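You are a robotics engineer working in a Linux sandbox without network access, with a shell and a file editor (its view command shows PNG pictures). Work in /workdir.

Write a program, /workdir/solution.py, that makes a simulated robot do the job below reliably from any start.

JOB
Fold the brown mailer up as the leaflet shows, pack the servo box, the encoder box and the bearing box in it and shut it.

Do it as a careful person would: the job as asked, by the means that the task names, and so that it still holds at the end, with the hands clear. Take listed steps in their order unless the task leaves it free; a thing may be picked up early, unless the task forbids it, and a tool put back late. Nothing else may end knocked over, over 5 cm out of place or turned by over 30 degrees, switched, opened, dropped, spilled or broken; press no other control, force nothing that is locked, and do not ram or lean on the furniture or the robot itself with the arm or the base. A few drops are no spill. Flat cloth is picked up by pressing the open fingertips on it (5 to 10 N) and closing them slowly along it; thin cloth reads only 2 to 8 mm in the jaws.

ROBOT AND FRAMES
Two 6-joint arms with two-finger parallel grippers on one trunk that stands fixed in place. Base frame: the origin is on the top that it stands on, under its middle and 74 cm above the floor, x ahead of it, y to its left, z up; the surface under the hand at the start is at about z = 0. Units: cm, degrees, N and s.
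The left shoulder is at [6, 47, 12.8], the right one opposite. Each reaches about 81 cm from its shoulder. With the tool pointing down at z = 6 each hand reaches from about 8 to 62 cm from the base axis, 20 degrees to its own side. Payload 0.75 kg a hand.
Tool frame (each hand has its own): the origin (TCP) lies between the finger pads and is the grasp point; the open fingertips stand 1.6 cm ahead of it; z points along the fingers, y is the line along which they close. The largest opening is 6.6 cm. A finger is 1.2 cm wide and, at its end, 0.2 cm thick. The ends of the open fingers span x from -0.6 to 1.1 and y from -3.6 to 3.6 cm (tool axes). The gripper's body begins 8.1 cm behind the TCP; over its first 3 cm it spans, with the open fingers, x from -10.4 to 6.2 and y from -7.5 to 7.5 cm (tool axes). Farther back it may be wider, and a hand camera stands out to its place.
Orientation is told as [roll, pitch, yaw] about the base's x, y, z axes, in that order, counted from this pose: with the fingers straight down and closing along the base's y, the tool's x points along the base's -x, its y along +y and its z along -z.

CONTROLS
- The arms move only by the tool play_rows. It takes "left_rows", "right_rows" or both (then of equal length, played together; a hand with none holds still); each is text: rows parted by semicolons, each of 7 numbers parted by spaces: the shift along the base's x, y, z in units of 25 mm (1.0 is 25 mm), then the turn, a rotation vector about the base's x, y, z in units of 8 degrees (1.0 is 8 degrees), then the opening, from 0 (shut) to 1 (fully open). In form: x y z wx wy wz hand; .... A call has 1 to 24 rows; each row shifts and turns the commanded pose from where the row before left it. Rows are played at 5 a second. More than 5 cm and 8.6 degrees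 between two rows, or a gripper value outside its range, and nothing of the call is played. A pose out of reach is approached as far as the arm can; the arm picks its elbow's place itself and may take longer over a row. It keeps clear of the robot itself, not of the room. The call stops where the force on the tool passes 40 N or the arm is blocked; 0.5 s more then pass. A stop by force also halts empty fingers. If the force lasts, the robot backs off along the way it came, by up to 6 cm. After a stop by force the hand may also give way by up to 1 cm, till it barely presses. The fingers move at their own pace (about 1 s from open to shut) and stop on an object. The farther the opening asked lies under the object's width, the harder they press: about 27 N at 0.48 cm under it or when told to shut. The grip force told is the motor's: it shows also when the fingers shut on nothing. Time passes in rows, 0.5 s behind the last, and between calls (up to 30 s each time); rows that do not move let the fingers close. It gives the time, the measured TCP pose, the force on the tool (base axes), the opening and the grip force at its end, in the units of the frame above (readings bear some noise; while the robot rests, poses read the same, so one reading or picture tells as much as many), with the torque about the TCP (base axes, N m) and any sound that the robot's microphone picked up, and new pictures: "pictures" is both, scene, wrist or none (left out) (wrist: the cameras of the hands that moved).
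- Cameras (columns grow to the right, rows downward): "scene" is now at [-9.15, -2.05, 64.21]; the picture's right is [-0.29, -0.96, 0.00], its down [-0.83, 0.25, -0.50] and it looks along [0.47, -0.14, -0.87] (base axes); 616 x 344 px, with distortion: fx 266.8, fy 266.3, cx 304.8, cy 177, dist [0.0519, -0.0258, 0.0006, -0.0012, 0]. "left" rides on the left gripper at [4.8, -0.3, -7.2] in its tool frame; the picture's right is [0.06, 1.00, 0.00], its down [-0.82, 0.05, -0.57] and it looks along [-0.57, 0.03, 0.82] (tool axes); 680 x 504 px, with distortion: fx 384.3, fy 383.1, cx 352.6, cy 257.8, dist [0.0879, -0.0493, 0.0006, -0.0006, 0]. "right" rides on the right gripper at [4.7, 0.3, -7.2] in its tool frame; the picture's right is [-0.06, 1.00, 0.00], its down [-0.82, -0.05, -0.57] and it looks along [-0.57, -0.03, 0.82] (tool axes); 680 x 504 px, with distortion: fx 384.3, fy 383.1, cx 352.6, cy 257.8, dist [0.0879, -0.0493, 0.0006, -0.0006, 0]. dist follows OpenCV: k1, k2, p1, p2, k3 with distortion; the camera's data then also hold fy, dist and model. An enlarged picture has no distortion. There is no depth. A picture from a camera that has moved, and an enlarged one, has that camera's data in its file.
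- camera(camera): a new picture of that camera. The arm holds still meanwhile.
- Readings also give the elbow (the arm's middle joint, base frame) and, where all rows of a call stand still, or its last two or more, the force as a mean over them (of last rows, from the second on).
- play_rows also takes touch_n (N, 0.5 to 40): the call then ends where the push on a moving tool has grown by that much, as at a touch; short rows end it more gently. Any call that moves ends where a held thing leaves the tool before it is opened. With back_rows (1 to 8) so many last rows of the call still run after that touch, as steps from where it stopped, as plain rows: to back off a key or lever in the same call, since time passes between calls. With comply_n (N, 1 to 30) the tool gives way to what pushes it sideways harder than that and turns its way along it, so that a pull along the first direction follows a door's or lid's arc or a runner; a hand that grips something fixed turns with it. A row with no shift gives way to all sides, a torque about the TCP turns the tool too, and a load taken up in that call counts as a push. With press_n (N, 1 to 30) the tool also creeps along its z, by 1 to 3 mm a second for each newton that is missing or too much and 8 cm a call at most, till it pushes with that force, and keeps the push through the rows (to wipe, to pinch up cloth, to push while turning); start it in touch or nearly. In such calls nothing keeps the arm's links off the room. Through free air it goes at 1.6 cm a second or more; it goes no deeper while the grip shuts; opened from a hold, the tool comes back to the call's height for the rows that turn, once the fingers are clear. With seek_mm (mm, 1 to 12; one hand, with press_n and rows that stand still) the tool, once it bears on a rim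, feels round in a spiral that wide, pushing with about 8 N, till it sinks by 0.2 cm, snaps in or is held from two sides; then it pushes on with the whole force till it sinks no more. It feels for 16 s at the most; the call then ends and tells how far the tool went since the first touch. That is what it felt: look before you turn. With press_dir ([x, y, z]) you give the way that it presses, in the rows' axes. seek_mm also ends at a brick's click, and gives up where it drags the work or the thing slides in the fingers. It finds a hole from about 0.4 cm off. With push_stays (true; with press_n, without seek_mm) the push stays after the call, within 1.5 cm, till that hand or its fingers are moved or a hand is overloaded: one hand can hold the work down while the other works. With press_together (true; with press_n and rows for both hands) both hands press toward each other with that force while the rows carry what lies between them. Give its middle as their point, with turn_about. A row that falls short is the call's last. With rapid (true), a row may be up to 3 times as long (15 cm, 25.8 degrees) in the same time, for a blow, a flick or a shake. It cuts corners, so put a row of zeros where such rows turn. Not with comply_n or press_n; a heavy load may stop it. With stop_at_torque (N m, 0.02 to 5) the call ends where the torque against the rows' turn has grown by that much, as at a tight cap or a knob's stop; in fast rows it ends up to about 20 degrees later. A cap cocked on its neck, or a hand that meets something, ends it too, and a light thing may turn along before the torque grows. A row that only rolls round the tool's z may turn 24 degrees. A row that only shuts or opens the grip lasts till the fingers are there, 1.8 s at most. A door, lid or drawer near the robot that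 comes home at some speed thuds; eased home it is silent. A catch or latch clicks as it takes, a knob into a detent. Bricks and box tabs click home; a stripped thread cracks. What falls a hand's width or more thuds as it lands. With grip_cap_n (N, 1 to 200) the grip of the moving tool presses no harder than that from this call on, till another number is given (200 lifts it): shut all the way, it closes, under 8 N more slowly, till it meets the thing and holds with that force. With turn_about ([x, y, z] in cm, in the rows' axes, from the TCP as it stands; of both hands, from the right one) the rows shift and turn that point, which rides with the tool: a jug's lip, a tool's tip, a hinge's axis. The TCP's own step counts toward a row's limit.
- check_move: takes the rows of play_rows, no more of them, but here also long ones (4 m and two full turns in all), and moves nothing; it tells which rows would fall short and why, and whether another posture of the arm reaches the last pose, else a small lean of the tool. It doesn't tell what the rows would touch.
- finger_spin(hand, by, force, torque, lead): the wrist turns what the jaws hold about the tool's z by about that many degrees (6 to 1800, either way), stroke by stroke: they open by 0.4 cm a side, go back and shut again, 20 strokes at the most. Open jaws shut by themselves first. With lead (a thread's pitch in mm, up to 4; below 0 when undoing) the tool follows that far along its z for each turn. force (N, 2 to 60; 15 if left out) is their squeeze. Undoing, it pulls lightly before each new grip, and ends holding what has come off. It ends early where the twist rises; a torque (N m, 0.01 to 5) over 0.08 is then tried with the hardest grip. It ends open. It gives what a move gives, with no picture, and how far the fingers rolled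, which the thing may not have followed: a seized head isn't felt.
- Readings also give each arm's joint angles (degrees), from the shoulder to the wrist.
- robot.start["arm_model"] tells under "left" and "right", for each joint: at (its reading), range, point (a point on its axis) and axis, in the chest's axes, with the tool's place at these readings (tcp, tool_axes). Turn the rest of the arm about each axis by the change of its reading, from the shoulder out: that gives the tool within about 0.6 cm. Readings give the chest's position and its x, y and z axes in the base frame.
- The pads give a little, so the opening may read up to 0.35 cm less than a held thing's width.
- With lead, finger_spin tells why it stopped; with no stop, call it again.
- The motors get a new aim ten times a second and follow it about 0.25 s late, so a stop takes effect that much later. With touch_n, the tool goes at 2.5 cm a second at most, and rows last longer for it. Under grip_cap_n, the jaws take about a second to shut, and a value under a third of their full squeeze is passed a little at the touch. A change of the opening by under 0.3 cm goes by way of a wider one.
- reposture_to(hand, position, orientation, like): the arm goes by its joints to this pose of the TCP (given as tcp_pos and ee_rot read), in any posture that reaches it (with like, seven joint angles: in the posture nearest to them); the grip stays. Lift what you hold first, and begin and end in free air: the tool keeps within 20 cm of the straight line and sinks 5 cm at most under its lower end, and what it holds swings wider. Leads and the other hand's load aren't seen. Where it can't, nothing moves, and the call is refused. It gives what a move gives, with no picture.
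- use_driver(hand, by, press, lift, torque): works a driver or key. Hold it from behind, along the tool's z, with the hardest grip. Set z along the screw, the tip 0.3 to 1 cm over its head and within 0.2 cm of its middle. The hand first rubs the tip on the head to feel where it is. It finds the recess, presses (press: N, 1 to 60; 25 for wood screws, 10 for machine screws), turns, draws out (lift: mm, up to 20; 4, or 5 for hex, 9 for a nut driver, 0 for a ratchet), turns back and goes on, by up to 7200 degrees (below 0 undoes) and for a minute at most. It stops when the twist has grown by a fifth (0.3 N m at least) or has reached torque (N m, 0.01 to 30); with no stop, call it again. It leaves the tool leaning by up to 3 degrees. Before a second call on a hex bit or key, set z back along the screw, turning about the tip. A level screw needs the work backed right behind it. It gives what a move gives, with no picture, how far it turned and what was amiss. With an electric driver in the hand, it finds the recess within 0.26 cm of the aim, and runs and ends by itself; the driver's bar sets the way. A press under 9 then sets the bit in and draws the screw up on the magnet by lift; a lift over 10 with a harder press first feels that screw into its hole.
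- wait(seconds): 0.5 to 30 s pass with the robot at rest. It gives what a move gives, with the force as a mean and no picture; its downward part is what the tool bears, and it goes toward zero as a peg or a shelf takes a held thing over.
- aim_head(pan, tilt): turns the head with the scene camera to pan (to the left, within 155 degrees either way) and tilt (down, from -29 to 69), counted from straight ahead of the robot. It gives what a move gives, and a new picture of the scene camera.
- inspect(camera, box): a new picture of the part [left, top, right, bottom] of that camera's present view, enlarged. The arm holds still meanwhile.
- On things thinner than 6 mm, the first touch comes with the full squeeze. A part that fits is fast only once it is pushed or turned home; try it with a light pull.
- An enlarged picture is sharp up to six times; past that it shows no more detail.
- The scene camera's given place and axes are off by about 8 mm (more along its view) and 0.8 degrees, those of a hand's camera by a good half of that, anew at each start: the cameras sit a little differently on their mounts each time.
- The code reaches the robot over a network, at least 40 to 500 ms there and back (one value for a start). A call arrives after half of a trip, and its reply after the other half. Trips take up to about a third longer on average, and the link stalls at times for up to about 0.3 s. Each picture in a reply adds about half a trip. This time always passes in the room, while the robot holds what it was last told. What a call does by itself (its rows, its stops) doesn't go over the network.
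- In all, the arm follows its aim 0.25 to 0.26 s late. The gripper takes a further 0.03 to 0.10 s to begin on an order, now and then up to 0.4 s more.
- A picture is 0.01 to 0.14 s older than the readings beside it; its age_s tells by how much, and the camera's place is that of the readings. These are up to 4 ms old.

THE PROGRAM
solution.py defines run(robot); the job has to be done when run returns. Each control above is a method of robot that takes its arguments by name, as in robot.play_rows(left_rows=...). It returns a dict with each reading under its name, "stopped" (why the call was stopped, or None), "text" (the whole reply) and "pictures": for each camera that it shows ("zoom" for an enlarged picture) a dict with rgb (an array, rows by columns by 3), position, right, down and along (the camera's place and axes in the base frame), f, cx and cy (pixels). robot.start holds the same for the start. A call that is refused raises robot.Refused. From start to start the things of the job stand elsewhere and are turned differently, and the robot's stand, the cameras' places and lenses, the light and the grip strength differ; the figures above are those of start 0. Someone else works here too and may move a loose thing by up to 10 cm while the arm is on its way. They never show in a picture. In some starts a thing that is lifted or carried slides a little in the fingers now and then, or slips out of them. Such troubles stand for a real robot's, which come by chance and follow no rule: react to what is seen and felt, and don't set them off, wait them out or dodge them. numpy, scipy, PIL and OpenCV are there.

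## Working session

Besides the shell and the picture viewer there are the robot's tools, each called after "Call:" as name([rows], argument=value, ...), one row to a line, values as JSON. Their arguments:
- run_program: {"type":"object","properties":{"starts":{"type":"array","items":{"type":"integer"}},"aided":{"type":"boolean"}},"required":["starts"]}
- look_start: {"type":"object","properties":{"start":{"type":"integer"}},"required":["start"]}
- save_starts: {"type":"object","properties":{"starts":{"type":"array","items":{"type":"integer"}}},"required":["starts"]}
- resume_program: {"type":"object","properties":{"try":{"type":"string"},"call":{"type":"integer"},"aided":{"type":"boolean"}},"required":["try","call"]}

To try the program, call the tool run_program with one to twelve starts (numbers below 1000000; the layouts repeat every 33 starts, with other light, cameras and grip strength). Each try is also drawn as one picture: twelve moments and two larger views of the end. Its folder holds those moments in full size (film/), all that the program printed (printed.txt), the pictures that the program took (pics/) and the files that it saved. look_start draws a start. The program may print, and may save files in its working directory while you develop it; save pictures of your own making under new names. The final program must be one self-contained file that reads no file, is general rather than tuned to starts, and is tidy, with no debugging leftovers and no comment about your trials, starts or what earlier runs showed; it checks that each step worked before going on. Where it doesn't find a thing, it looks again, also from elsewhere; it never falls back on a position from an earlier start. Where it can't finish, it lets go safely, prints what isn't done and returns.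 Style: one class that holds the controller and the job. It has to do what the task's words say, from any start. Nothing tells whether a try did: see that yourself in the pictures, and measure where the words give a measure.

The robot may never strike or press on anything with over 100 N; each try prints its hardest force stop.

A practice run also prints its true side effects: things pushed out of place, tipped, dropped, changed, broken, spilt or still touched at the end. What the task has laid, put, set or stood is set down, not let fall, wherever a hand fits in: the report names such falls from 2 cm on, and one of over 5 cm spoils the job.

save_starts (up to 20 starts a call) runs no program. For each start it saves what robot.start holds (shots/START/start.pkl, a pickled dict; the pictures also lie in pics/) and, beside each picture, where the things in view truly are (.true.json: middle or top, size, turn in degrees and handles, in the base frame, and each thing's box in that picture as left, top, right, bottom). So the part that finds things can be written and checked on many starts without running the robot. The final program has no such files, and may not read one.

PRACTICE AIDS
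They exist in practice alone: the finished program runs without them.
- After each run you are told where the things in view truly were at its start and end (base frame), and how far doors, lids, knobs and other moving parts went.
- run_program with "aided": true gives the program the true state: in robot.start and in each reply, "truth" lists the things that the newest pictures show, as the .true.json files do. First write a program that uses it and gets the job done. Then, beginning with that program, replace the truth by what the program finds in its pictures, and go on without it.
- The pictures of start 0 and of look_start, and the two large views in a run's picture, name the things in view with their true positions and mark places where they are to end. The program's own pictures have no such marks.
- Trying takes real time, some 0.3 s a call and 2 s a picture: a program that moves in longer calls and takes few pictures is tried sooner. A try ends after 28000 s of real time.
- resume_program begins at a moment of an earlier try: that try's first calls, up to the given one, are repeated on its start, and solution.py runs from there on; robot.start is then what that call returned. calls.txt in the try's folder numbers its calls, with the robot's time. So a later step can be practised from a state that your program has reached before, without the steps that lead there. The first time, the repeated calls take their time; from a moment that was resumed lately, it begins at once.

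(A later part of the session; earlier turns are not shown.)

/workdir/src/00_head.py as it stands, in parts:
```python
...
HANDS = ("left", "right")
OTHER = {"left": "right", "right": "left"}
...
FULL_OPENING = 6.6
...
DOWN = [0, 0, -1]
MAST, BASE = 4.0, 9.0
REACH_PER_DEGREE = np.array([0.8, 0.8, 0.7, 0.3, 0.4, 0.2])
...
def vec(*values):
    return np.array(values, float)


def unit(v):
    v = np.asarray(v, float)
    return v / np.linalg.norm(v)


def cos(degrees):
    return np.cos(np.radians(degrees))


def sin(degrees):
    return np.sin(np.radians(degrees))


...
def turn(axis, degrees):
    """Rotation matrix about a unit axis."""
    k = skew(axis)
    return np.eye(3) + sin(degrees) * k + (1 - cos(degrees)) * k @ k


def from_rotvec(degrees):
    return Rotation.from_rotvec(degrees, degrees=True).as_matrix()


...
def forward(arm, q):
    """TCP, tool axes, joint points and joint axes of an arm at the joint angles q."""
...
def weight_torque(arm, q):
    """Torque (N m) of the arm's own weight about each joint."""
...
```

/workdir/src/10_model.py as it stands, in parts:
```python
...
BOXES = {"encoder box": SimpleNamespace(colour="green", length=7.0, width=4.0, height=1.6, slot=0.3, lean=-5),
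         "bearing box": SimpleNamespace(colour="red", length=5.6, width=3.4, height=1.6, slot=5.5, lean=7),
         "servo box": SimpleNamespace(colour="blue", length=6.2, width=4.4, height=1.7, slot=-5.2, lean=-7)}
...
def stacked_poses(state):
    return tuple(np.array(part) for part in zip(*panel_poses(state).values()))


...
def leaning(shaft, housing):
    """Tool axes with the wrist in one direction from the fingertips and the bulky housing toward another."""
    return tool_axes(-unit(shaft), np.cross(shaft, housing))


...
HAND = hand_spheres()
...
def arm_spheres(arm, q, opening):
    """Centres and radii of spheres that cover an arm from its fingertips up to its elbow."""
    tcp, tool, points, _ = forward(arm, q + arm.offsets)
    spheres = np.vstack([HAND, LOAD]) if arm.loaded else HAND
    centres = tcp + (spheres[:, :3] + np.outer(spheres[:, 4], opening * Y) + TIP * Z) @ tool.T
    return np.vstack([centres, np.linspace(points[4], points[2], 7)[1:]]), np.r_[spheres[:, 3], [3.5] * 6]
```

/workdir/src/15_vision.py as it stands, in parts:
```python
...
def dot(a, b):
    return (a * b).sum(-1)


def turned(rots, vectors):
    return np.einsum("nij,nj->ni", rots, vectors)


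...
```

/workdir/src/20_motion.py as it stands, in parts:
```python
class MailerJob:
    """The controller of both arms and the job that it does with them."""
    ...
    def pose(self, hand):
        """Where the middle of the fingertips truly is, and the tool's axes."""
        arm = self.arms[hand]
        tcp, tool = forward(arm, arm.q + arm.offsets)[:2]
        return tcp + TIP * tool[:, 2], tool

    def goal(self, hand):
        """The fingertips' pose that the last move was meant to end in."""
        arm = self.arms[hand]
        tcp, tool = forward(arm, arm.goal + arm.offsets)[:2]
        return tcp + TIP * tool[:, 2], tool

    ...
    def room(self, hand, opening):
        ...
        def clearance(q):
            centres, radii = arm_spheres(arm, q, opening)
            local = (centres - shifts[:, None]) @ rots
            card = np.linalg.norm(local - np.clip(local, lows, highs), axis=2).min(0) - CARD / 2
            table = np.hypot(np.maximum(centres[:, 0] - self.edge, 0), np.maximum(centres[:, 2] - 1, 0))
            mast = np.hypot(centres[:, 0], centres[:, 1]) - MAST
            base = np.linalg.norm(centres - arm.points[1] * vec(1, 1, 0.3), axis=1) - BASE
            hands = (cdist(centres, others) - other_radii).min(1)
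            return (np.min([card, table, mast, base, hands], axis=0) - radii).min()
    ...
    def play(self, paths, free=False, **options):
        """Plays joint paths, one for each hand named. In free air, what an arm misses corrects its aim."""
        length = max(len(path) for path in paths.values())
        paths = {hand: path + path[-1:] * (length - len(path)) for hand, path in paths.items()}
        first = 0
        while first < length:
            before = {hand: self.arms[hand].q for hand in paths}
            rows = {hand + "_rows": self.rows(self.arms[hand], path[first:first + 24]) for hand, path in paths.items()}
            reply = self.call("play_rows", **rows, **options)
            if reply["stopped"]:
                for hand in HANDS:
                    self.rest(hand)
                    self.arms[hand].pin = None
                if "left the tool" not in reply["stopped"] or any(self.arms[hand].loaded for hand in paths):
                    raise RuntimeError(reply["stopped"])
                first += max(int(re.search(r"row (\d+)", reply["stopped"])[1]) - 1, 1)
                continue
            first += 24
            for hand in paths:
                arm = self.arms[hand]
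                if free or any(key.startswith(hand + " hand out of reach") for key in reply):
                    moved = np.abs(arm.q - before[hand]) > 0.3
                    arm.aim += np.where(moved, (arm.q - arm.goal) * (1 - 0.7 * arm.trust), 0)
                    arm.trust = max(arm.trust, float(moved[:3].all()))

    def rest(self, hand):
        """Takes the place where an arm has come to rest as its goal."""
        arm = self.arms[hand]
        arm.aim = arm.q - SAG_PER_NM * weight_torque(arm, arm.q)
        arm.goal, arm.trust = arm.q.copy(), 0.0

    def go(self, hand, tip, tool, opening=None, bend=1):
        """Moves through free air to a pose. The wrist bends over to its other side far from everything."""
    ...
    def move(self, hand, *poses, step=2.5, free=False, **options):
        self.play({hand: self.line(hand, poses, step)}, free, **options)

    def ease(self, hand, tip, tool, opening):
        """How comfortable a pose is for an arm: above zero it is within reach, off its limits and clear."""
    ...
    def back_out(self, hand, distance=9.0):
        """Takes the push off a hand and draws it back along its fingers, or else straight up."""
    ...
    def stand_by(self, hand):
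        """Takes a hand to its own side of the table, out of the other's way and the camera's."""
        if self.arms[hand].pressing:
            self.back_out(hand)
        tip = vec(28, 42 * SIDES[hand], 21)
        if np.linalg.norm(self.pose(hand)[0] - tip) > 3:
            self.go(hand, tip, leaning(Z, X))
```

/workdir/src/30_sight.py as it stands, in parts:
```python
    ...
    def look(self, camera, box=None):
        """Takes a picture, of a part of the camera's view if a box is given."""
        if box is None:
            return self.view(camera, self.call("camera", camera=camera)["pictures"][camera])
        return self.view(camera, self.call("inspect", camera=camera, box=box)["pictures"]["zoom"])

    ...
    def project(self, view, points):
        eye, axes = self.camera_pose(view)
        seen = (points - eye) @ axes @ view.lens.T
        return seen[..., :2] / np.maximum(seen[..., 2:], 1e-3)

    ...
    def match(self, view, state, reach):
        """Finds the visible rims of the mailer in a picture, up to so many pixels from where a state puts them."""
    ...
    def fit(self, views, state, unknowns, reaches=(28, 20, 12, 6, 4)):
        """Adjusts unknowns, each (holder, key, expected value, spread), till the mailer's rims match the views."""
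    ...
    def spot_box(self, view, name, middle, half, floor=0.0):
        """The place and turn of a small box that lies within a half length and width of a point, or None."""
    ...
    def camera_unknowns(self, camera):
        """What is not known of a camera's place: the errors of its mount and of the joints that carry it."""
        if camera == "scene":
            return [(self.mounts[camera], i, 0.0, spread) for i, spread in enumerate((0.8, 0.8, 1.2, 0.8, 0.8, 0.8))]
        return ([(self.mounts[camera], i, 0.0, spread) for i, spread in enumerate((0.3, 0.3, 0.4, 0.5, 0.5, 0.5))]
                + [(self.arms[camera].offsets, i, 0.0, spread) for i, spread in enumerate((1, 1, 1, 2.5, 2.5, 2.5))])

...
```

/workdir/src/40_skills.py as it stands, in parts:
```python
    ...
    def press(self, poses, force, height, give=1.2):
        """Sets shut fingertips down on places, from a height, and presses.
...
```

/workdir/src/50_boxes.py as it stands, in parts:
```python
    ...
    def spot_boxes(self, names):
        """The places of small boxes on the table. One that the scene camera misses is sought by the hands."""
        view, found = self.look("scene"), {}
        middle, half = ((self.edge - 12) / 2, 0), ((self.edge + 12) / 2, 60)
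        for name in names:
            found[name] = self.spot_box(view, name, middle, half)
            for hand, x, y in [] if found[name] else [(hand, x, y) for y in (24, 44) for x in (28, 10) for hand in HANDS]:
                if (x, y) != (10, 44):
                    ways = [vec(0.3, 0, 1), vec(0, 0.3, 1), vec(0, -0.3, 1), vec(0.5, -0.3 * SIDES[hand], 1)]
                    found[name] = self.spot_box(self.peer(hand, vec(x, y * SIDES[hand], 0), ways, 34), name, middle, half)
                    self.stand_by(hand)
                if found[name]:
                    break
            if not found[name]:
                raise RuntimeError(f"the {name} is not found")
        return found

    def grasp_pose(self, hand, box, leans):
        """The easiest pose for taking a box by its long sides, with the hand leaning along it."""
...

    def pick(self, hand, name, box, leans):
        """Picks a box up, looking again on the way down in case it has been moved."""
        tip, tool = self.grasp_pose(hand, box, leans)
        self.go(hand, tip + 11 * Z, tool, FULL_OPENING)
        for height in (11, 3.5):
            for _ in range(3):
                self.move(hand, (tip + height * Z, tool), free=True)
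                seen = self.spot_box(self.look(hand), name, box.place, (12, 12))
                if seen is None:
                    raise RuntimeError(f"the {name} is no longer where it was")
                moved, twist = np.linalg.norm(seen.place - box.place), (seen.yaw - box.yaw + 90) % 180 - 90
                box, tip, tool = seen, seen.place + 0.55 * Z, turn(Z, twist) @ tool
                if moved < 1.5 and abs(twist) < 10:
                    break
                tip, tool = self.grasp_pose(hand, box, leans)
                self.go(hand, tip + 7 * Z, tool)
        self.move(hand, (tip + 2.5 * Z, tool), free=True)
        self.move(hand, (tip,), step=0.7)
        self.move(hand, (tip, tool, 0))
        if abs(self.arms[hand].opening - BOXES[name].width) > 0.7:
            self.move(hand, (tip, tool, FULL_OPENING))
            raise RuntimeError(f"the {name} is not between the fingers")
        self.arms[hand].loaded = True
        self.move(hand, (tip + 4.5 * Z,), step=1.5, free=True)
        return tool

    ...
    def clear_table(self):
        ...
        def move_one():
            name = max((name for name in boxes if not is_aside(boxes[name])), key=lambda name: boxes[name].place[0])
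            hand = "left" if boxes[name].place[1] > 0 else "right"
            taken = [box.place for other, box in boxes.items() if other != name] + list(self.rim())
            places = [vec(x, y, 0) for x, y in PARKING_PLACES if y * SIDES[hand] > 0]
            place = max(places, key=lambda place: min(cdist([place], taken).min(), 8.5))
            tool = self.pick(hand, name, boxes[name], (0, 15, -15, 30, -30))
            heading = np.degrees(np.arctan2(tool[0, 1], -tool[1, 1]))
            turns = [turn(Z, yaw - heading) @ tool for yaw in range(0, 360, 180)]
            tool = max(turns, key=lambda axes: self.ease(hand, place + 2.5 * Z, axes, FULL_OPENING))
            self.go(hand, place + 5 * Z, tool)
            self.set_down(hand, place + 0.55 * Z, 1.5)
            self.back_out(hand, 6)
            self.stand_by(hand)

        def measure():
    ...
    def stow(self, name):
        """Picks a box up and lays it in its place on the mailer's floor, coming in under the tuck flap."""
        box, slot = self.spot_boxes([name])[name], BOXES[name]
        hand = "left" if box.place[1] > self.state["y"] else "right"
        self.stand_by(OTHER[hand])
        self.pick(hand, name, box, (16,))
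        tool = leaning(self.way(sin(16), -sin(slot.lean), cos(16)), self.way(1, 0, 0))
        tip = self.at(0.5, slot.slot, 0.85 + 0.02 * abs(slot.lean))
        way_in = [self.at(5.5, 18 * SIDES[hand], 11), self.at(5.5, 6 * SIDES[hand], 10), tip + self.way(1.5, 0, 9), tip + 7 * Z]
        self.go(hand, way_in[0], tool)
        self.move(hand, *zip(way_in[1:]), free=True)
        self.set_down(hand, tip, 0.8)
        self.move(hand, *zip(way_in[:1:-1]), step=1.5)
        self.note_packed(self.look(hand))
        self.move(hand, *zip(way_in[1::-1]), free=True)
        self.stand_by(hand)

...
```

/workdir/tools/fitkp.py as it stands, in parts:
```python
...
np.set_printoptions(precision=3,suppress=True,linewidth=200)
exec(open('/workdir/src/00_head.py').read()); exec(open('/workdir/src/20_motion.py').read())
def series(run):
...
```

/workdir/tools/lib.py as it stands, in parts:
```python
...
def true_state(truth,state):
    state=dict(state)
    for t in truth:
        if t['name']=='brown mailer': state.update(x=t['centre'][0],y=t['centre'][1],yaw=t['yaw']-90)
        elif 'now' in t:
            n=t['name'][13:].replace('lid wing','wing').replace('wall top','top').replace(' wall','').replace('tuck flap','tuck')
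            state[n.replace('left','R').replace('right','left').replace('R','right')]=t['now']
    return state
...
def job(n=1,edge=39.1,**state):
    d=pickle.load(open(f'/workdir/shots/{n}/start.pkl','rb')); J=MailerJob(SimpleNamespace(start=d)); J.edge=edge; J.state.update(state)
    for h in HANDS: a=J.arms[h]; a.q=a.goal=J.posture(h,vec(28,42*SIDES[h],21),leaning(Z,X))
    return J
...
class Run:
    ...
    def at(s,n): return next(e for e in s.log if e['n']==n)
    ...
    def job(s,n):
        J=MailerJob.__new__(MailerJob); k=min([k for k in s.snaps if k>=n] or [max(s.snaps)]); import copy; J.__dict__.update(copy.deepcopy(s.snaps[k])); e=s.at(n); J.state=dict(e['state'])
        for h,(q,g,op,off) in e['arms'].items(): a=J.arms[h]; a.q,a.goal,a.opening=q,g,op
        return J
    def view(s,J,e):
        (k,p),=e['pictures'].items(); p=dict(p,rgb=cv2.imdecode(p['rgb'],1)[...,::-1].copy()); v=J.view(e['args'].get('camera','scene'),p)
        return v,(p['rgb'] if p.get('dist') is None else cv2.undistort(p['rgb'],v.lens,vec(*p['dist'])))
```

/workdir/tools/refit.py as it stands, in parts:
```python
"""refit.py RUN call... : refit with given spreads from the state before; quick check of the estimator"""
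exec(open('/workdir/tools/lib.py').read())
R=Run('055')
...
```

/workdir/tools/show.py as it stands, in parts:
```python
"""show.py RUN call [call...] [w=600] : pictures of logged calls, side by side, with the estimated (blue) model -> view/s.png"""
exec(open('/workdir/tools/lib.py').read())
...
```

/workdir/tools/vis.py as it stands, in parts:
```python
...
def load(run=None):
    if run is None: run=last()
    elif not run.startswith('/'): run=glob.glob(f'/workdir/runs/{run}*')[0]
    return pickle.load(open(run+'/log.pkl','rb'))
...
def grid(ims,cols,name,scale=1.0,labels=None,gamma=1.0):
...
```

```bash
cd /workdir && cat > /tmp/b.py <<'E'
exec(open('/workdir/tools/lib.py').read())
import matplotlib; matplotlib.use('Agg'); import matplotlib.pyplot as plt
D=pickle.load(open('runs/058_start11/cm.pkl','rb')); J=job(11); arm=J.arms['left']
bad=np.array(['body' in d[4] for d in D])
F=[]
for tip,tool,q,q0,t in D:
    c,r=arm_spheres(arm,q,6.6); c,r=c[:-6],r[:-6]; p=forward(arm,q)[2]
    axis=(np.linalg.norm((c-p[1])[:,:2],axis=1)-r)
    ua=(cdist(c,np.linspace(p[1],p[2],20)).min(1)-r)
    low=axis+np.maximum(c[:,2]-r-16,0)*1
    F.append((axis.min(),ua.min(),low.min(),q[2],q[1],q[4],q[5],q[3],np.linalg.norm(p[4]-p[1]),np.linalg.norm((tip-p[1])[:2]),q[0]))
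F=np.array(F); N='axis ua low q2 q1 q4 q5 q3 wrist r q0'.split()
for i,n in enumerate(N):
    best=max((max(np.mean((F[:,i]<t)==bad),np.mean((F[:,i]>t)==bad)),t) for t in F[:,i]); print(n,'%.3f %.1f'%best)
fig,ax=plt.subplots(1,3,figsize=(13,4))
for a,(i,j) in zip(ax,((2,1),(2,3),(2,10))): a.scatter(F[:,i],F[:,j],c=np.where(bad,'r','g'),s=6); a.set_xlabel(N[i]); a.set_ylabel(N[j]); a.grid()
plt.tight_layout(); plt.savefig('view/s.png',dpi=80)
E
python3 /tmp/b.py
```

```text
Traceback (most recent call last):
  File "/tmp/b.py", line 2, in <module>
    import matplotlib; matplotlib.use('Agg'); import matplotlib.pyplot as plt
    ^^^^^^^^^^^^^^^^^
ModuleNotFoundError: No module named 'matplotlib'
```

View /workdir/view/s.png

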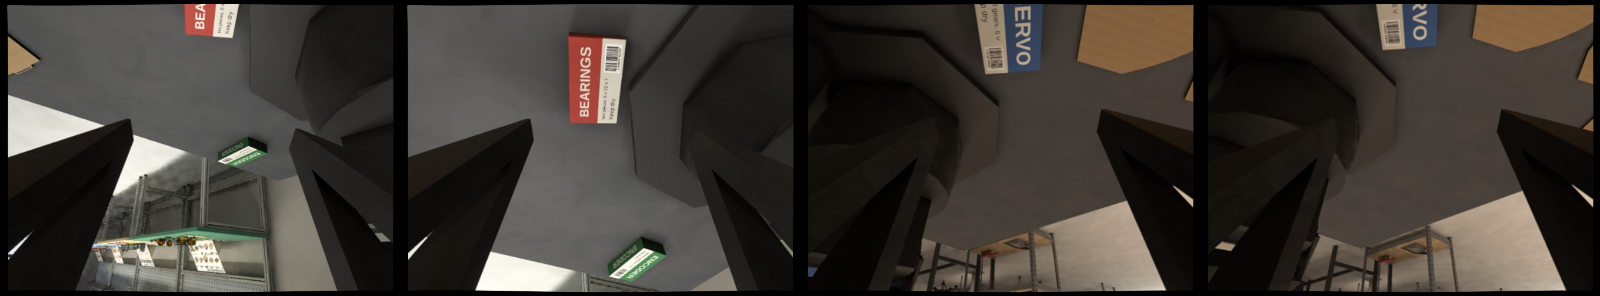

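```bash
cd /workdir && sed -i '/matplotlib/d;/^fig,ax/,$d' /tmp/b.py && cat >> /tmp/b.py <<'E'
def tab(i,j,xs,ys):
    print(N[j],'\\',N[i],xs)
    for y0,y1 in zip(ys,ys[1:]):
        print('%5.0f'%y0,' '.join('%2d/%-2d'%((m&bad).sum(),m.sum()) for x0,x1 in zip(xs,xs[1:]) for m in [(F[:,i]>=x0)&(F[:,i]<x1)&(F[:,j]>=y0)&(F[:,j]<y1)]))
tab(2,1,[-9,4,6,7,8,9,10,11,12,13,14,30],[-9,2,4,5,6,7,8,9,10,12,40])
tab(2,10,[-9,4,6,7,8,9,10,11,12,13,14,30],[-60,0,30,60,90,120,180])
E
python3 /tmp/b.py
```

```text
axis 0.772 8.7
ua 0.807 9.4
low 0.812 9.8
q2 0.831 153.7
q1 0.652 -28.8
q4 0.644 56.9
q5 0.595 -166.9
q3 0.614 18.6
wrist 0.831 19.5
r 0.788 15.0
q0 0.605 -30.6
ua \ low [-9, 4, 6, 7, 8, 9, 10, 11, 12, 13, 14, 30]
   -9 21/21  0/0   0/0   0/0   0/0   0/0   0/0   0/0   0/0   0/0   0/0 
    2 44/47  0/0   0/0   0/0   0/0   0/0   0/0   0/0   0/0   0/0   0/0 
    4 13/16 27/31  0/0   0/0   0/0   0/0   0/0   0/0   0/0   0/0   0/0 
    5  5/6  42/50  0/0   0/0   0/0   0/0   0/0   0/0   0/0   0/0   0/0 
    6  0/0  13/31 32/35  0/0   0/0   0/0   0/0   0/0   0/0   0/0   0/0 
    7  0/0   4/5  19/36 25/40  0/1   0/0   0/1   0/0   0/0   0/0   0/0 
    8  0/0   0/0   1/1  14/24 31/48  0/3   0/1   0/1   0/0   0/0   0/0 
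    9  0/0   0/0   0/0   0/0  12/27 29/51  1/4   0/3   0/0   0/0   0/0 
   10  0/0   0/0   0/0   0/0   0/0  10/27 10/61  6/72  0/9   0/6   0/5 
   12  0/0   0/0   0/0   0/0   0/0   0/0   1/1   0/10  2/63  0/53  0/96
q0 \ low [-9, 4, 6, 7, 8, 9, 10, 11, 12, 13, 14, 30]
  -60 16/17 16/27  9/14 10/14  8/11  5/13  4/14  1/21  1/14  0/6   0/15
    0 23/25 11/13  6/9   9/13 10/16  7/18  6/14  3/15  0/16  0/11  0/21
   30 14/14 24/31  6/9   6/10  7/16  7/14  1/14  1/20  0/10  0/9   0/22
   60 15/17 15/20 15/21  7/10  8/16  7/13  1/10  1/15  0/10  0/18  0/15
   90  9/10 10/14  7/9   5/11  6/12 11/19  0/7   0/13  0/16  0/12  0/20
  120  4/5  10/12  7/8   2/6   4/5   2/4   0/9   0/2   1/6   0/3   0/8 
```

```bash
cd /workdir && cat > /tmp/b.py <<'E'
exec(open('/workdir/tools/lib.py').read())
D=pickle.load(open('runs/058_start11/cm.pkl','rb')); J=job(11); arm=J.arms['left']
bad=np.array(['body' in d[4] for d in D]); S=arm.points[1]
P=[forward(arm,d[2]) for d in D]
feats={}
for x in (-9,-6,-3,0,4):
  for y in (0,6,-6):
    for b in (0,3,6,9,12,15,18,21):
        pts=np.array([p[0]+p[1]@vec(x,y,-b) for p in P])
        for z in (2,6,10,13): feats[('base',x,y,b,z)]=np.linalg.norm(pts-vec(S[0],S[1],z),axis=1)
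        feats[('ua',x,y,b)]=np.array([cdist([q],np.linspace(p[2][1],p[2][2],15)).min() for q,p in zip(pts,P)])
feats['q2']=-np.array([d[2][2] for d in D])
cov=np.zeros(len(D),bool)
for it in range(7):
    best=None
    for k,f in feats.items():
        t=np.sort(f[~bad])[1]; g=((f<t)&bad&~cov).sum()
        if best is None or g>best[0]: best=(g,k,t)
    cov|=feats[best[1]]<best[2]; print(best,'left',(bad&~cov).sum())
E
python3 /tmp/b.py
```

```text
(np.int64(176), ('base', 0, 0, 3, 6), np.float64(13.713260689063668)) left 186
(np.int64(53), ('base', 0, 0, 12, 2), np.float64(18.793860972884076)) left 133
(np.int64(34), ('base', 0, 6, 0, 2), np.float64(10.986605807709873)) left 99
(np.int64(32), ('base', 0, -6, 3, 2), np.float64(12.162594433127726)) left 67
(np.int64(11), ('base', 4, 6, 6, 6), np.float64(10.83625885231845)) left 56
(np.int64(10), ('base', -6, 6, 0, 2), np.float64(8.190039071908679)) left 46
(np.int64(7), ('base', -3, -6, 0, 2), np.float64(10.096302655285198)) left 39
```

```bash
cd /workdir && cat > /tmp/b.py <<'E'
exec(open('/workdir/tools/lib.py').read())
np.set_printoptions(precision=0,suppress=True)
D=pickle.load(open('runs/058_start11/cm.pkl','rb')); J=job(11); arm=J.arms['left']
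bad=np.array(['body' in d[4] for d in D]); S=arm.points[1]
C=[arm_spheres(arm,d[2],6.6) for d in D]; R=C[0][1][:-6]; C=np.array([c[0][:-6] for c in C])-S*vec(1,1,0)
q0=np.array([d[2][0] for d in D])
# free-space carving: smallest surface radius reached by feasible poses, per height band and bearing
rad=np.linalg.norm(C[...,:2],axis=2)-R; z=C[...,2]; be=np.degrees(np.arctan2(C[...,1],C[...,0]))
zs=[0,1.5,3,5,7,9,11,13,15,18,22,28]; bs=[-150,-110,-80,-50,-20,10,60]
print('z\\bearing',bs)
for a,b in zip(zs,zs[1:]):
    print(a,*['%5.1f'%(rad[m].min() if m.any() else 0) for u,v in zip(bs,bs[1:]) for m in [(~bad)[:,None]&(z>=a)&(z<b)&(be>=u)&(be<v)]])
print('per sphere, min feasible radius'); 
for i in range(len(R)): print(HAND[i].round(1).tolist(),'%.1f'%rad[~bad,i].min(),'%.1f'%np.percentile(rad[~bad,i],3)) if i<10 or i in(12,13,16,19) else 0
ws=np.array([np.linalg.norm(forward(arm,d[2])[2][4]-S) for d in D]); 
for a in range(10,30,2): m=(ws>=a)&(ws<a+2); print(a,(bad&m).sum(),m.sum(),end=' | ')
E
python3 /tmp/b.py
```

```text
z\bearing [-150, -110, -80, -50, -20, 10, 60]
0  13.9  13.6  12.4  12.4  12.0  13.0
1.5  12.9  12.3  12.1  12.5  12.0  12.2
3  11.7  11.7  12.1  12.5  12.0  12.7
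5  10.5  11.1  11.8  12.2  11.4  12.8
7  10.1  10.7  10.8  11.6  10.5  11.3
9   7.7   7.5   9.1   8.0   7.9   8.0
11   6.8   6.8   5.9   6.7   7.5   7.6
13   5.8   4.3   6.6   3.6   3.1   4.3
15   5.3   3.6   4.4   4.4   2.8   4.6
18   0.4   3.0   3.0   2.2   2.9   0.1
22   1.8   2.4   2.3   4.2   2.7   2.7
per sphere, min feasible radius
[4.7, 0.0, -10.2, 1.5, 0.0] 4.4 8.3
[-9.5, 0.0, -12.6, 2.3, 0.0] 0.1 4.7
[-9.7, 0.0, -14.8, 2.4, 0.0] -0.4 4.5
[-6.0, 0.0, -14.0, 2.2, 0.0] 2.7 6.6
[-0.5, 0.0, -14.0, 3.6, 0.0] 4.6 7.9
[-0.5, 0.0, -17.5, 3.6, 0.0] 3.3 7.1
[-0.5, 0.0, -21.5, 3.6, 0.0] 1.9 5.9
[-1.3, -6.3, -11.0, 1.6, 0.0] 3.0 8.5
[-1.3, -3.8, -11.0, 1.6, 0.0] 4.9 9.6
[-1.3, -1.3, -11.0, 1.6, 0.0] 6.3 10.1
[-1.3, 6.3, -11.0, 1.6, 0.0] 3.0 6.9
[-0.4, -0.1, -0.2, 0.2, -0.5] 8.4 12.0
[-0.9, -0.9, -3.8, 0.7, -0.5] 6.8 11.3
[-1.5, -1.9, -9.0, 1.3, -0.5] 4.5 9.8
10 25 25 | 12 43 43 | 14 63 69 | 16 67 91 | 18 80 138 | 20 46 137 | 22 22 138 | 24 6 101 | 26 1 70 | 28 0 40 | 
```

```bash
cd /workdir && cat > /tmp/b.py <<'E'
exec(open('/workdir/tools/lib.py').read())
D=pickle.load(open('runs/058_start11/cm.pkl','rb')); J=job(11); arm=J.arms['left']
bad=np.array(['body' in d[4] for d in D]); S=arm.points[1]
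for op in (6.6,3,0):
  C=[arm_spheres(arm,d[2],op) for d in D]; R=C[0][1][:-6]; C=np.array([c[0][:-6] for c in C])
  res=[]
  for z0 in (-2,0,2,4,6):
    for dx in (-2,-1,0,1,2):
      for dy in (-2,-1,0,1,2):
        f=(np.linalg.norm(C-vec(S[0]+dx,S[1]+dy,z0),axis=2)-R).min(1)
        t=max(f,key=lambda t:np.mean((f<t)==bad)); res.append((np.mean((f<t)==bad),z0,dx,dy,t))
  print(op,np.round(sorted(res)[-3:],2).tolist())
C=[arm_spheres(arm,d[2],6.6) for d in D]; R=C[0][1][:-6]; C=np.array([c[0][:-6] for c in C])
f=(np.linalg.norm(C-vec(S[0],S[1],2),axis=2)-R).min(1)
for a in np.arange(9,16,.5): m=(f>=a)&(f<a+.5); print(a,(bad&m).sum(),m.sum(),end=' | ')
print()
for i in np.where(bad&(f>13))[0]: print(D[i][2].round(),'%.1f'%f[i],D[i][0].round(1),D[i][4][-150:-100])
E
python3 /tmp/b.py
```

```text
6.6 [[0.94, 0.0, 0.0, 0.0, 13.06], [0.94, -2.0, 0.0, 0.0, 14.11], [0.94, -2.0, 0.0, 1.0, 14.58]]
3 [[0.93, 0.0, 1.0, -1.0, 12.91], [0.93, -2.0, 0.0, -1.0, 14.37], [0.93, -2.0, 0.0, 0.0, 14.51]]
0 [[0.91, -2.0, 0.0, 1.0, 15.8], [0.91, -2.0, -1.0, 1.0, 16.14], [0.92, -2.0, 0.0, 0.0, 15.24]]
9.0 36 36 | 9.5 43 44 | 10.0 36 37 | 10.5 38 40 | 11.0 36 47 | 11.5 24 40 | 12.0 24 44 | 12.5 10 45 | 13.0 2 49 | 13.5 1 53 | 14.0 0 37 | 14.5 1 44 | 15.0 0 37 | 15.5 0 46 | 
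[ 23. -11. 146.  23.  65.  56.] 13.0 [16.8 34.3  3. ]  cm and 1.0 degrees; no clear posture reaches the 
[ 92. -27. 153.  32.  65.   5.] 13.5 [-4.9 33.5  6. ] 4 cm and 1.0 degrees; no clear posture reaches the
[157. -10. 146. -27.  63. 161.] 14.6 [-5.5 32.5  3. ] .8 cm and 1.0 degrees; no clear posture reaches th
[-18. -12. 149.  -6.  56.  45.] 13.3 [20.2 53.5  0.6]  cm and 1.0 degrees; no clear posture reaches the 
```

```bash
cd /workdir
cat tools/refit.py; grep -h calibrated runs/05[4-7]*/trace.txt
```

```text
"""refit.py RUN call... : refit with given spreads from the state before; quick check of the estimator"""
exec(open('/workdir/tools/lib.py').read())
R=Run('055')
for n,ang,oth in ((200,{'back':(88,20)},[dict(back=a) for a in (0,25,45,65,80,100)]),(166,{},[]),(177,{},[]),(179,{'back':(88,20)},[dict(back=a) for a in (0,25,45,65,80,100)]),(143,{},[])):
    e=R.at(n); J=R.job(n); v,rgb=R.view(J,e); T={**e['state'],**e['true']}; J.look_at=lambda p:v; J.look=lambda c:v
    t=time.time(); J.locate(ang,oth); m=J.match(v,J.state,4); print(n,vec(*(J.state[k]-T[k] for k in ('x','y','yaw','back'))),'%.2f %.0f'%(m.support,m.score),J.misfit(v,J.state),'%.1fs'%(time.time()-t))
#54 calibrated True edge 38.8 [-0.  -0.1  0.7] [-0.   0.3 -0.1 -0.6  0.5  0.7] [ 1.3  0.3 -0.  -3.3 -0.4  0.5] real=167
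#54 calibrated True edge 33.9 [ 0.2 -0.2 -0.6] [ 0.3 -0.3 -0.1  1.8 -1.9 -0.6] [-1.7 -0.3  0.6  2.6  1.  -0. ] real=237
#48 calibrated True edge 39.5 [ 0.6 -0.   0.4] [-0.6  0.   0.1  0.8 -1.2  0.1] [ 0.9 -0.1 -0.  -2.4 -1.6 -2. ] real=218
#52 calibrated True edge 34.0 [ 0.1 -0.  -0.3] [ 0.  -0.   0.1  0.5 -0.5 -0.9] [-1.  -0.2 -0.1  2.1  1.1 -0.7] real=222
```

```bash
cd /workdir && cat > tools/cal.py <<'E'
exec(open('/workdir/tools/lib.py').read())
def load_cal(run):
    R=Run(run); n=min(k for k in R.snaps if k>20); J=R.job(n); views=[]; rgbs=[]
    for e in R.log:
        if 1<e['n']<=n and e['pictures'] and e['call']!='aim_head':
            K=R.job(e['n']); v,rgb=R.view(K,e); views.append(v); rgbs.append(rgb)
    J.state=dict(R.snaps[n]['state']); T={k:R.at(n)['true'][k] for k in('x','y','yaw')}
    return J,views,rgbs,T
def resid(J,views):
    rots,shifts=stacked_poses(J.state); out=[]
    for v in views:
        m=J.match(v,J.state,4); r=dot(J.project(v,turned(rots[m.panels],m.local)+shifts[m.panels])-m.pixels,m.across); out.append(np.sqrt(np.average(np.minimum(r**2,4),weights=m.weight)))
    return np.array(out)
if __name__=='__main__' and len(sys.argv)>1:
  for run in sys.argv[1:]:
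    J,views,rgbs,T=load_cal(run); print(run,vec(*(J.state[k]-T[k] for k in T)),''.join(v.camera[0] for v in views))
    print(' free ',resid(J,views),'%.3f'%resid(J,views).mean()); print('   ',*J.mounts.values())
    J.state.update(T); U=[u for c in J.mounts for u in J.camera_unknowns(c)]; J.fit(views,J.state,U,(12,8,5,4,4))
    print(' fixed',resid(J,views),'%.3f'%resid(J,views).mean()); print('   ',*J.mounts.values()); print('   ',*[a.offsets for a in J.arms.values()])
E
python3 tools/cal.py 057_start15 057_start11 057_start18 054
```

```text
057_start15 [ 0.62 -0.    0.36] slllllllllrrrrrrrrrs
 free  [0.3  0.63 0.7  0.68 0.58 0.74 0.67 0.65 0.78 0.65 0.9  1.33 0.91 0.71 0.68 0.85 0.89 0.87 0.65 0.32] 0.724
    [-0.51 -0.08 -0.63 -0.25 -0.23 -0.04] [-0.21 -0.39  0.63  0.12 -0.52 -0.44] [ 0.04  0.03  1.06 -0.2   0.06  0.28]
 fixed [0.3  0.97 0.82 0.84 0.56 0.79 0.81 0.8  0.81 0.82 1.02 1.95 1.94 1.04 0.95 1.18 1.   1.22 0.74 0.32] 0.944
    [-0.48 -0.   -0.76 -0.23 -0.34 -0.1 ] [-0.4  -0.3   0.51  0.44 -0.19 -0.11] [-0.14  0.55  0.84 -0.23  0.16  0.62]
    [ 0.07  0.02  0.2   0.82 -1.22  0.39] [ 1.36 -0.71  0.74 -2.46 -1.68 -1.7 ]
057_start11 [ 0.17 -0.18 -0.56] slllllllllrrrrrrrrrs
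 free  [0.24 0.75 1.   0.76 0.77 1.61 1.06 0.63 1.28 0.79 0.93 0.81 1.07 1.11 1.1  0.59 0.64 0.92 0.85 0.24] 0.857
    [-0.37 -0.79  0.26 -0.16 -0.03  0.16] [ 0.06  0.03 -0.54 -0.44 -0.1  -0.1 ] [ 0.23  0.38 -1.02 -0.32  0.6   0.36]
 fixed [0.24 0.88 0.91 0.67 1.41 1.54 1.07 1.13 1.51 0.77 0.87 1.07 1.18 1.01 1.45 0.79 0.76 0.99 0.92 0.24] 0.971
    [-0.4  -0.6   0.14  0.17 -0.13  0.09] [ 0.05 -0.04 -0.4  -0.49 -0.15 -0.14] [ 0.3   0.52 -1.08 -0.34  0.42 -0.16]
    [ 0.51 -0.62  0.35  1.76 -2.1   0.07] [-1.5  -0.36  0.58  2.55  1.05 -0.24]
057_start18 [ 0.06 -0.03 -0.32] slllllllllrrrrrrrrrs
 free  [0.3  0.75 0.9  0.74 1.   0.52 0.67 1.13 0.83 0.63 0.89 1.48 0.91 0.97 0.47 0.64 0.56 0.75 1.01 0.3 ] 0.772
    [-0.57  0.18  0.36  0.2   0.    0.2 ] [ 0.24  0.44  0.1  -0.36 -0.45 -0.43] [ 0.15  0.7  -1.08  0.21 -0.19  1.07]
 fixed [0.27 1.25 1.13 0.88 1.12 0.62 0.9  1.04 0.99 0.81 0.97 1.07 1.01 0.95 0.45 0.61 0.95 0.8  1.06 0.27] 0.858
    [-0.51  0.2   0.34  0.19 -0.16  0.09] [ 0.25  0.45  0.11 -0.34 -0.49 -0.45] [ 0.28  0.78 -1.12  0.2  -0.29  0.78]
    [ 0.11 -0.14  0.16  0.5  -0.52 -0.53] [-0.87 -0.22 -0.12  2.04  1.14 -0.87]
054 [-0.02 -0.05  0.67] slllllllllrrrrrrrrrs
 free  [0.28 1.08 0.84 0.57 0.7  1.01 0.74 0.76 0.86 0.66 0.62 1.01 0.79 1.08 0.63 0.9  1.24 0.76 1.05 0.28] 0.794
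    [ 0.74 -0.17 -0.04 -0.28 -0.2  -0.38] [-0.7   0.17  0.22  0.47 -0.64 -0.17] [ 0.44 -0.12  0.94  0.53 -0.75 -1.35]
 fixed [0.27 1.22 1.15 0.78 0.71 0.68 0.93 0.96 0.9  1.44 0.7  1.39 1.28 1.48 1.06 1.45 1.32 1.   1.04 0.27] 1.001
    [ 0.65 -0.23 -0.17 -0.45 -0.02 -0.25] [-0.84  0.25  0.23  0.73 -0.4   0.03] [ 0.12 -0.15  0.95  0.55 -0.55 -0.73]
    [-0.06  0.65 -0.44 -0.65  0.6   0.21] [ 1.39  0.22  0.11 -3.37 -0.63  1.01]
```

```bash
cd /workdir && cat > /tmp/c2.py <<'E'
import sys; runs=sys.argv[1:]; sys.argv=sys.argv[:1]
exec(open('/workdir/tools/cal.py').read())
def camera_pose(self,view):
    mount=self.mounts[view.camera]; eye,axes=view.eye+view.axes@mount[:3],view.axes@from_rotvec(mount[3:])
    if view.camera not in HANDS: return eye,axes
    arm=self.arms[view.camera]; q=view.joints[view.camera][0]
    if not hasattr(view,'T'): view.T=weight_torque(arm,q)
    E=self.ex[view.camera]
    tcp,tool=forward(arm,q+arm.offsets+E[0:6]*view.T+E[6:12]*np.tanh(view.T/.05)+E[12:18]*view.dir)[:2]
    return tcp+tool@eye+E[18:21],tool@axes
MailerJob.camera_pose=camera_pose
for run in runs:
    J,views,rgbs,T=load_cal(run); import copy
    R=Run(run); es=[e for e in R.log if e['pictures'] and e['call']!='aim_head'][:len(views)]
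    for v,e in zip(views,es):
        if v.camera in HANDS:
            prev=[x for x in R.log if x['n']<e['n'] and v.camera+'_rows' in x['args']]
            v.dir=np.sign(e['arms'][v.camera][0]-prev[-2]['arms'][v.camera][0]) if len(prev)>1 else np.zeros(6)
    base=copy.deepcopy((J.mounts,J.arms,J.state))
    for name,idx in (('none',{}),('sag',{1:.2,2:.3,3:1,4:1}),('play',{9:.4,10:.4,8:.3}),('dir',{12:.2,13:.2,14:.2,15:.3,16:.3,17:.3}),('shift',{18:.3,19:.3,20:.3})):
        J.mounts,J.arms,J.state=copy.deepcopy(base); J.ex={h:np.zeros(21) for h in HANDS}
        U=[(J.state,k,J.state[k],5) for k in T]+[u for c in J.mounts for u in J.camera_unknowns(c)]+[(J.ex[h],i,0.,s) for h in HANDS for i,s in idx.items()]
        J.fit(views,J.state,U,(6,4,4)); print(run,name,vec(*(J.state[k]-T[k] for k in T)),'%.3f'%resid(J,views).mean(),*[J.ex[h][list(idx)] for h in HANDS],flush=True)
E
python3 /tmp/c2.py 057_start15 057_start11 054
```

```text
057_start15 none [ 0.62 -0.01  0.35] 0.724 [] []
057_start15 sag [ 0.6  -0.03  0.34] 0.707 [ 0.    0.04  0.04 -0.12] [ 0.01 -0.04  0.11  0.28]
057_start15 play [ 0.54 -0.04  0.3 ] 0.678 [0.07 0.01 0.  ] [0.11 0.08 0.01]
057_start15 dir [ 0.55 -0.05  0.3 ] 0.653 [-0.04 -0.   -0.   -0.03 -0.02  0.  ] [-0.02 -0.04 -0.04  0.14 -0.01 -0.16]
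057_start15 shift [ 0.6  -0.02  0.3 ] 0.700 [ 0.03 -0.06 -0.1 ] [-0.05  0.07 -0.12]
057_start11 none [ 0.18 -0.18 -0.56] 0.858 [] []
057_start11 sag [ 0.12 -0.19 -0.55] 0.822 [ 0.    0.07  0.08 -0.26] [ 0.04 -0.03 -0.06 -0.12]
057_start11 play [ 0.13 -0.18 -0.52] 0.859 [ 0.04 -0.02 -0.01] [ 0.01 -0.03  0.05]
057_start11 dir [ 0.13 -0.27 -0.57] 0.806 [-0.02 -0.08  0.   -0.02  0.04 -0.02] [ 0.02  0.18  0.07 -0.03  0.03  0.06]
057_start11 shift [ 0.11  0.02 -0.46] 0.732 [-0.08  0.28 -0.24] [ 0.16 -0.28  0.1 ]
054 none [-0.03 -0.06  0.67] 0.792 [] []
054 sag [ 0.04 -0.12  0.64] 0.699 [-0.06 -0.19 -0.25  0.04] [ 0.02 -0.24  0.27  0.52]
054 play [-0.02 -0.07  0.67] 0.792 [-0.05 -0.02 -0.01] [ 0.01 -0.   -0.  ]
054 dir [-0.03 -0.11  0.73] 0.735 [-0.03 -0.06  0.01  0.   -0.05 -0.04] [-0.04  0.02 -0.03 -0.12 -0.02  0.01]
054 shift [-0.02 -0.02  0.51] 0.671 [ 0.16 -0.18 -0.09] [-0.19  0.23  0.01]
```

```bash
cd /workdir && cut -c1-170 runs/057_start11/trace.txt | grep -v "SHORT" | head -40; tail -5 runs/057_start18/trace.txt | cut -c1-250
```

```text
#0 == 0 prepare
#54 calibrated True edge 33.9 [ 0.2 -0.2 -0.6] [ 0.3 -0.3 -0.1  1.8 -1.9 -0.6] [-1.7 -0.3  0.6  2.6  1.  -0. ] real=237
#54 == 1 clear_table
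#55    encoder box scene err [ 0.5 -0.2] -1.0 like 0.86
#55    bearing box scene err [ 0.8 -0. ] 1.0 like 0.81
#55 clear the boxes away t=153 real=240
#58    servo box right err [-0.5 -0. ] -1.0 like 0.86
#60    servo box right err [-0.5 -0. ] -2.0 like 0.81
#71    encoder box scene err [ 0.5 -0.3] -2.0 like 0.86
#71    bearing box scene err [ 0.8 -0. ] 1.0 like 0.81
#71    servo box scene err [-0.4 -0.3] 0.0 like 0.80
#72    measure x=17.5 y=0.2 yaw=-32  
#72 clear the boxes away t=181 real=277
#88    encoder box scene err [ 1.1 -0.2] 0.0 like 0.80
#88    bearing box scene err [ 0.8 -0. ] 1.0 like 0.81
#88    servo box scene err [-0.4 -0.3] 0.0 like 0.80
#89    measure x=17.5 y=0.2 yaw=-32  
#89 clear the boxes away t=208 real=309
#92 TROUBLE the bearing box is no longer where it was ['move_one', 'pick']
#93    encoder box scene err [ 1.  -0.3] 3.0 like 0.68
#93    bearing box scene err [0.9 0. ] 1.0 like 0.81
#93    servo box scene err [-0.4 -0.3] 0.0 like 0.80
#94    measure x=17.5 y=0.2 yaw=-32  
#94 clear the boxes away t=214 real=320
#97    bearing box left err [ 0.7 -0.3] 1.0 like 0.88
#99    bearing box left err [ 0.6 -0.4] 0.0 like 0.86
#103 TROUBLE the bearing box is not between the fingers ['move_one', 'pick']
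#118    encoder box left err [ 0.7 -0.6] 1.0 like 0.88
#119    bearing box scene err [ 0.8 -0. ] 1.0 like 0.81
#119    servo box scene err [-0.4 -0.3] 0.0 like 0.80
#120    measure x=17.5 y=0.2 yaw=-32  
#120 clear the boxes away t=255 real=373
#123 TROUBLE the bearing box is no longer where it was ['move_one', 'pick']
#124    encoder box scene err [ 1.  -0.2] 0.0 like 0.78
#124    bearing box scene err [0.9 0. ] 1.0 like 0.81
#124    servo box scene err [-0.4 -0.3] 0.0 like 0.80
#125    measure x=17.5 y=0.2 yaw=-32  
#125 clear the boxes away t=260 real=384
#128    bearing box left err [ 0.7 -0.3] 1.0 like 0.87
#130    bearing box left err [ 0.6 -0.4] 0.0 like 0.86
#87    measure x=21.2 y=-5.9 yaw=18  
#87 clear the boxes away t=181 real=284
#103    encoder box scene err [ 0.5 -0.2] 1.0 like 0.72
#104    measure x=21.2 y=-5.9 yaw=18  
#104 END x=21 y=-6 yaw=18 tilt=0 Rinner=0 RfrontE=-0 LfrontE=-0 Rtop=0 Router=0 front=0 Louter=-0 Ltop=0 Linner=0 RbackE=0 LbackE=0 back=-0 Rwing=0 lid=-0 Lwing=0 tuck=-0 real=316
```

```bash
cd /workdir && python3 - <<'E'
import re
def sub(f,a,b,c=1):
    s=open(f).read(); assert s.count(a)>=1,(f,a); open(f,'w').write(s.replace(a,b) if c==0 else s.replace(a,b,c))
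sub('src/00_head.py','MAST, BASE = 4.0, 9.0','MAST, BASE = 4.0, 15.2')
sub('src/20_motion.py','arm.points[1] * vec(1, 1, 0.3)','arm.points[1] * vec(1, 1, 0)')
sub('src/20_motion.py','''                arm = self.arms[hand]
                if free or any(key.startswith(hand + " hand out of reach") for key in reply):
''','''                arm, fell_short = self.arms[hand], any(key.startswith(hand + " hand out of reach") for key in reply)
                if fell_short and np.linalg.norm(self.pose(hand)[0] - self.goal(hand)[0]) > 2.5:
                    self.rest(hand)
                    raise RuntimeError(f"the {hand} hand falls short of its way")
                if free or fell_short:
''')
s=open('src/50_boxes.py').read()
a=s.index('    def pick('); b=s.index('        self.move(hand, (tip + 2.5 * Z, tool), free=True)')
s=s[:a]+'''    def draw_out(self, hand, box):
        """Slides a box that lies too near an arm's base to be grasped outward, under the fingertips."""
        outward = unit((box.place - self.arms[hand].points[1]) * vec(1, 1, 0))
        place, shift = box.place + 0.8 * outward + 1.7 * Z, 7 * unit(outward + X)
        tools = [leaning(cos(15) * Z + sin(15) * outward, turn(Z, yaw) @ X) for yaw in range(0, 360, 45)]
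        self.press({hand: (place, max(tools, key=lambda tool: self.ease(hand, place + Z, tool, 0)))}, 6, 6, give=0)
        self.move(hand, (self.goal(hand)[0] + shift,), step=0.4, press_n=6, press_dir=DOWN)
        self.back_out(hand, 4)
        box.place = box.place + shift

    def pick(self, hand, name, box, leans):
        """Picks a box up, looking again on the way down in case it has been moved."""
        tip, tool = self.grasp_pose(hand, box, leans)
        if self.ease(hand, tip + 2 * Z, tool, FULL_OPENING) < 0:
            self.draw_out(hand, box)
        for _ in range(4):
            tip, tool = self.grasp_pose(hand, box, leans)
            self.go(hand, tip + tool @ vec(2.5, 0, -9), tool, FULL_OPENING)
            for back in (9, 3.5):
                self.move(hand, (tip + tool @ vec(2.5 * (back > 5), 0, -back), tool), free=True)
                seen = self.spot_box(self.look(hand), name, box.place, (12, 12))
                if seen is None:
                    raise RuntimeError(f"the {name} is no longer where it was")
                twist = (seen.yaw - box.yaw + 90) % 180 - 90
                moved = np.linalg.norm(seen.place - box.place) > 2 or abs(twist) > 12
                box, tip, tool = seen, seen.place + 0.55 * Z, turn(Z, twist) @ tool
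                if moved:
                    break
            if not moved:
                break
'''+s[b:]
s=s.replace("self.move(hand, (tip + 2.5 * Z, tool), free=True)","self.move(hand, (tip - 2.5 * tool[:, 2], tool), free=True)")
s=s.replace('''        view, found = self.look("scene"), {}
''','''        for hand in HANDS:
            self.stand_by(hand)
        view, found = self.look("scene"), {}
''')
s=s.replace("        self.stand_by(OTHER[hand])\n        self.pick(hand, name, box, (16,))","        self.pick(hand, name, box, (16,))")
s=s.replace("            self.back_out(hand, 6)\n            self.stand_by(hand)\n","            self.back_out(hand, 6)\n")
open('src/50_boxes.py','w').write(s)
E
cat > /tmp/b.py <<'E'
exec(open('/workdir/tools/lib.py').read())
for n in range(20):
    T=json.load(open(glob.glob(f'/workdir/shots/{n}/pics/*scene.true.json')[0])); T=T if isinstance(T,list) else T.get('things',T)
    J=job(n); J.state=true_state(T,J.state)
    for t in T:
        if t['name'] in BOXES:
            c=vec(*t['centre'][:2],0); h='left' if c[1]>0 else 'right'; r=np.linalg.norm((c-J.arms[h].points[1])[:2])
            if r<19:
                b=SimpleNamespace(place=c,yaw=t['yaw']); o=[]
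                for leans in ((0,15,-15,30,-30),(16,)):
                    tip,tool=J.grasp_pose(h,b,leans); o.append('ease %.1f lean %.0f'%(J.ease(h,tip+2*Z,tool,6.6),np.degrees(np.arccos(-tool[2,2]))))
                print(n,t['name'][:3],c[:2].round(),'r%.1f'%r,*o)
E
python3 /tmp/b.py
```

```text
0 ser [ 24. -42.] r18.9 ease 3.0 lean 0 ease 2.9 lean 16
2 ser [ 25. -49.] r18.9 ease 1.6 lean 0 ease 1.7 lean 16
3 ser [ 20. -45.] r14.2 ease -1.7 lean 0 ease -1.5 lean 16
3 bea [10. 32.] r15.3 ease -1.3 lean 0 ease -1.1 lean 16
4 ser [ 20. -36.] r17.6 ease 0.3 lean 0 ease 0.4 lean 16
5 ser [ 21. -43.] r15.8 ease 2.1 lean 15 ease 2.1 lean 16
6 enc [ 6. 30.] r17.1 ease 0.8 lean 0 ease 1.1 lean 16
9 ser [ 23. -52.] r18.2 ease 1.8 lean 15 ease 1.8 lean 16
10 ser [ 21. -48.] r14.8 ease -1.7 lean 0 ease -1.5 lean 16
11 ser [ 21. -36.] r19.0 ease 2.3 lean 15 ease 2.3 lean 16
11 bea [11. 34.] r13.7 ease -3.4 lean 0 ease -3.5 lean 16
12 enc [16. 34.] r16.5 ease -0.0 lean 0 ease 0.2 lean 16
13 ser [ 22. -51.] r16.1 ease -0.8 lean 0 ease -0.7 lean 16
15 ser [  6. -31.] r15.7 ease -0.8 lean 0 ease -0.7 lean 16
16 ser [ 23. -51.] r17.3 ease 0.4 lean 0 ease 0.7 lean 16
16 bea [ 9. 31.] r15.9 ease 1.1 lean 0 ease 1.2 lean 16
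18 ser [ 21. -46.] r15.4 ease 0.7 lean 0 ease 0.8 lean 16
19 ser [ 21. -46.] r14.9 ease -1.6 lean 0 ease -1.5 lean 16
```

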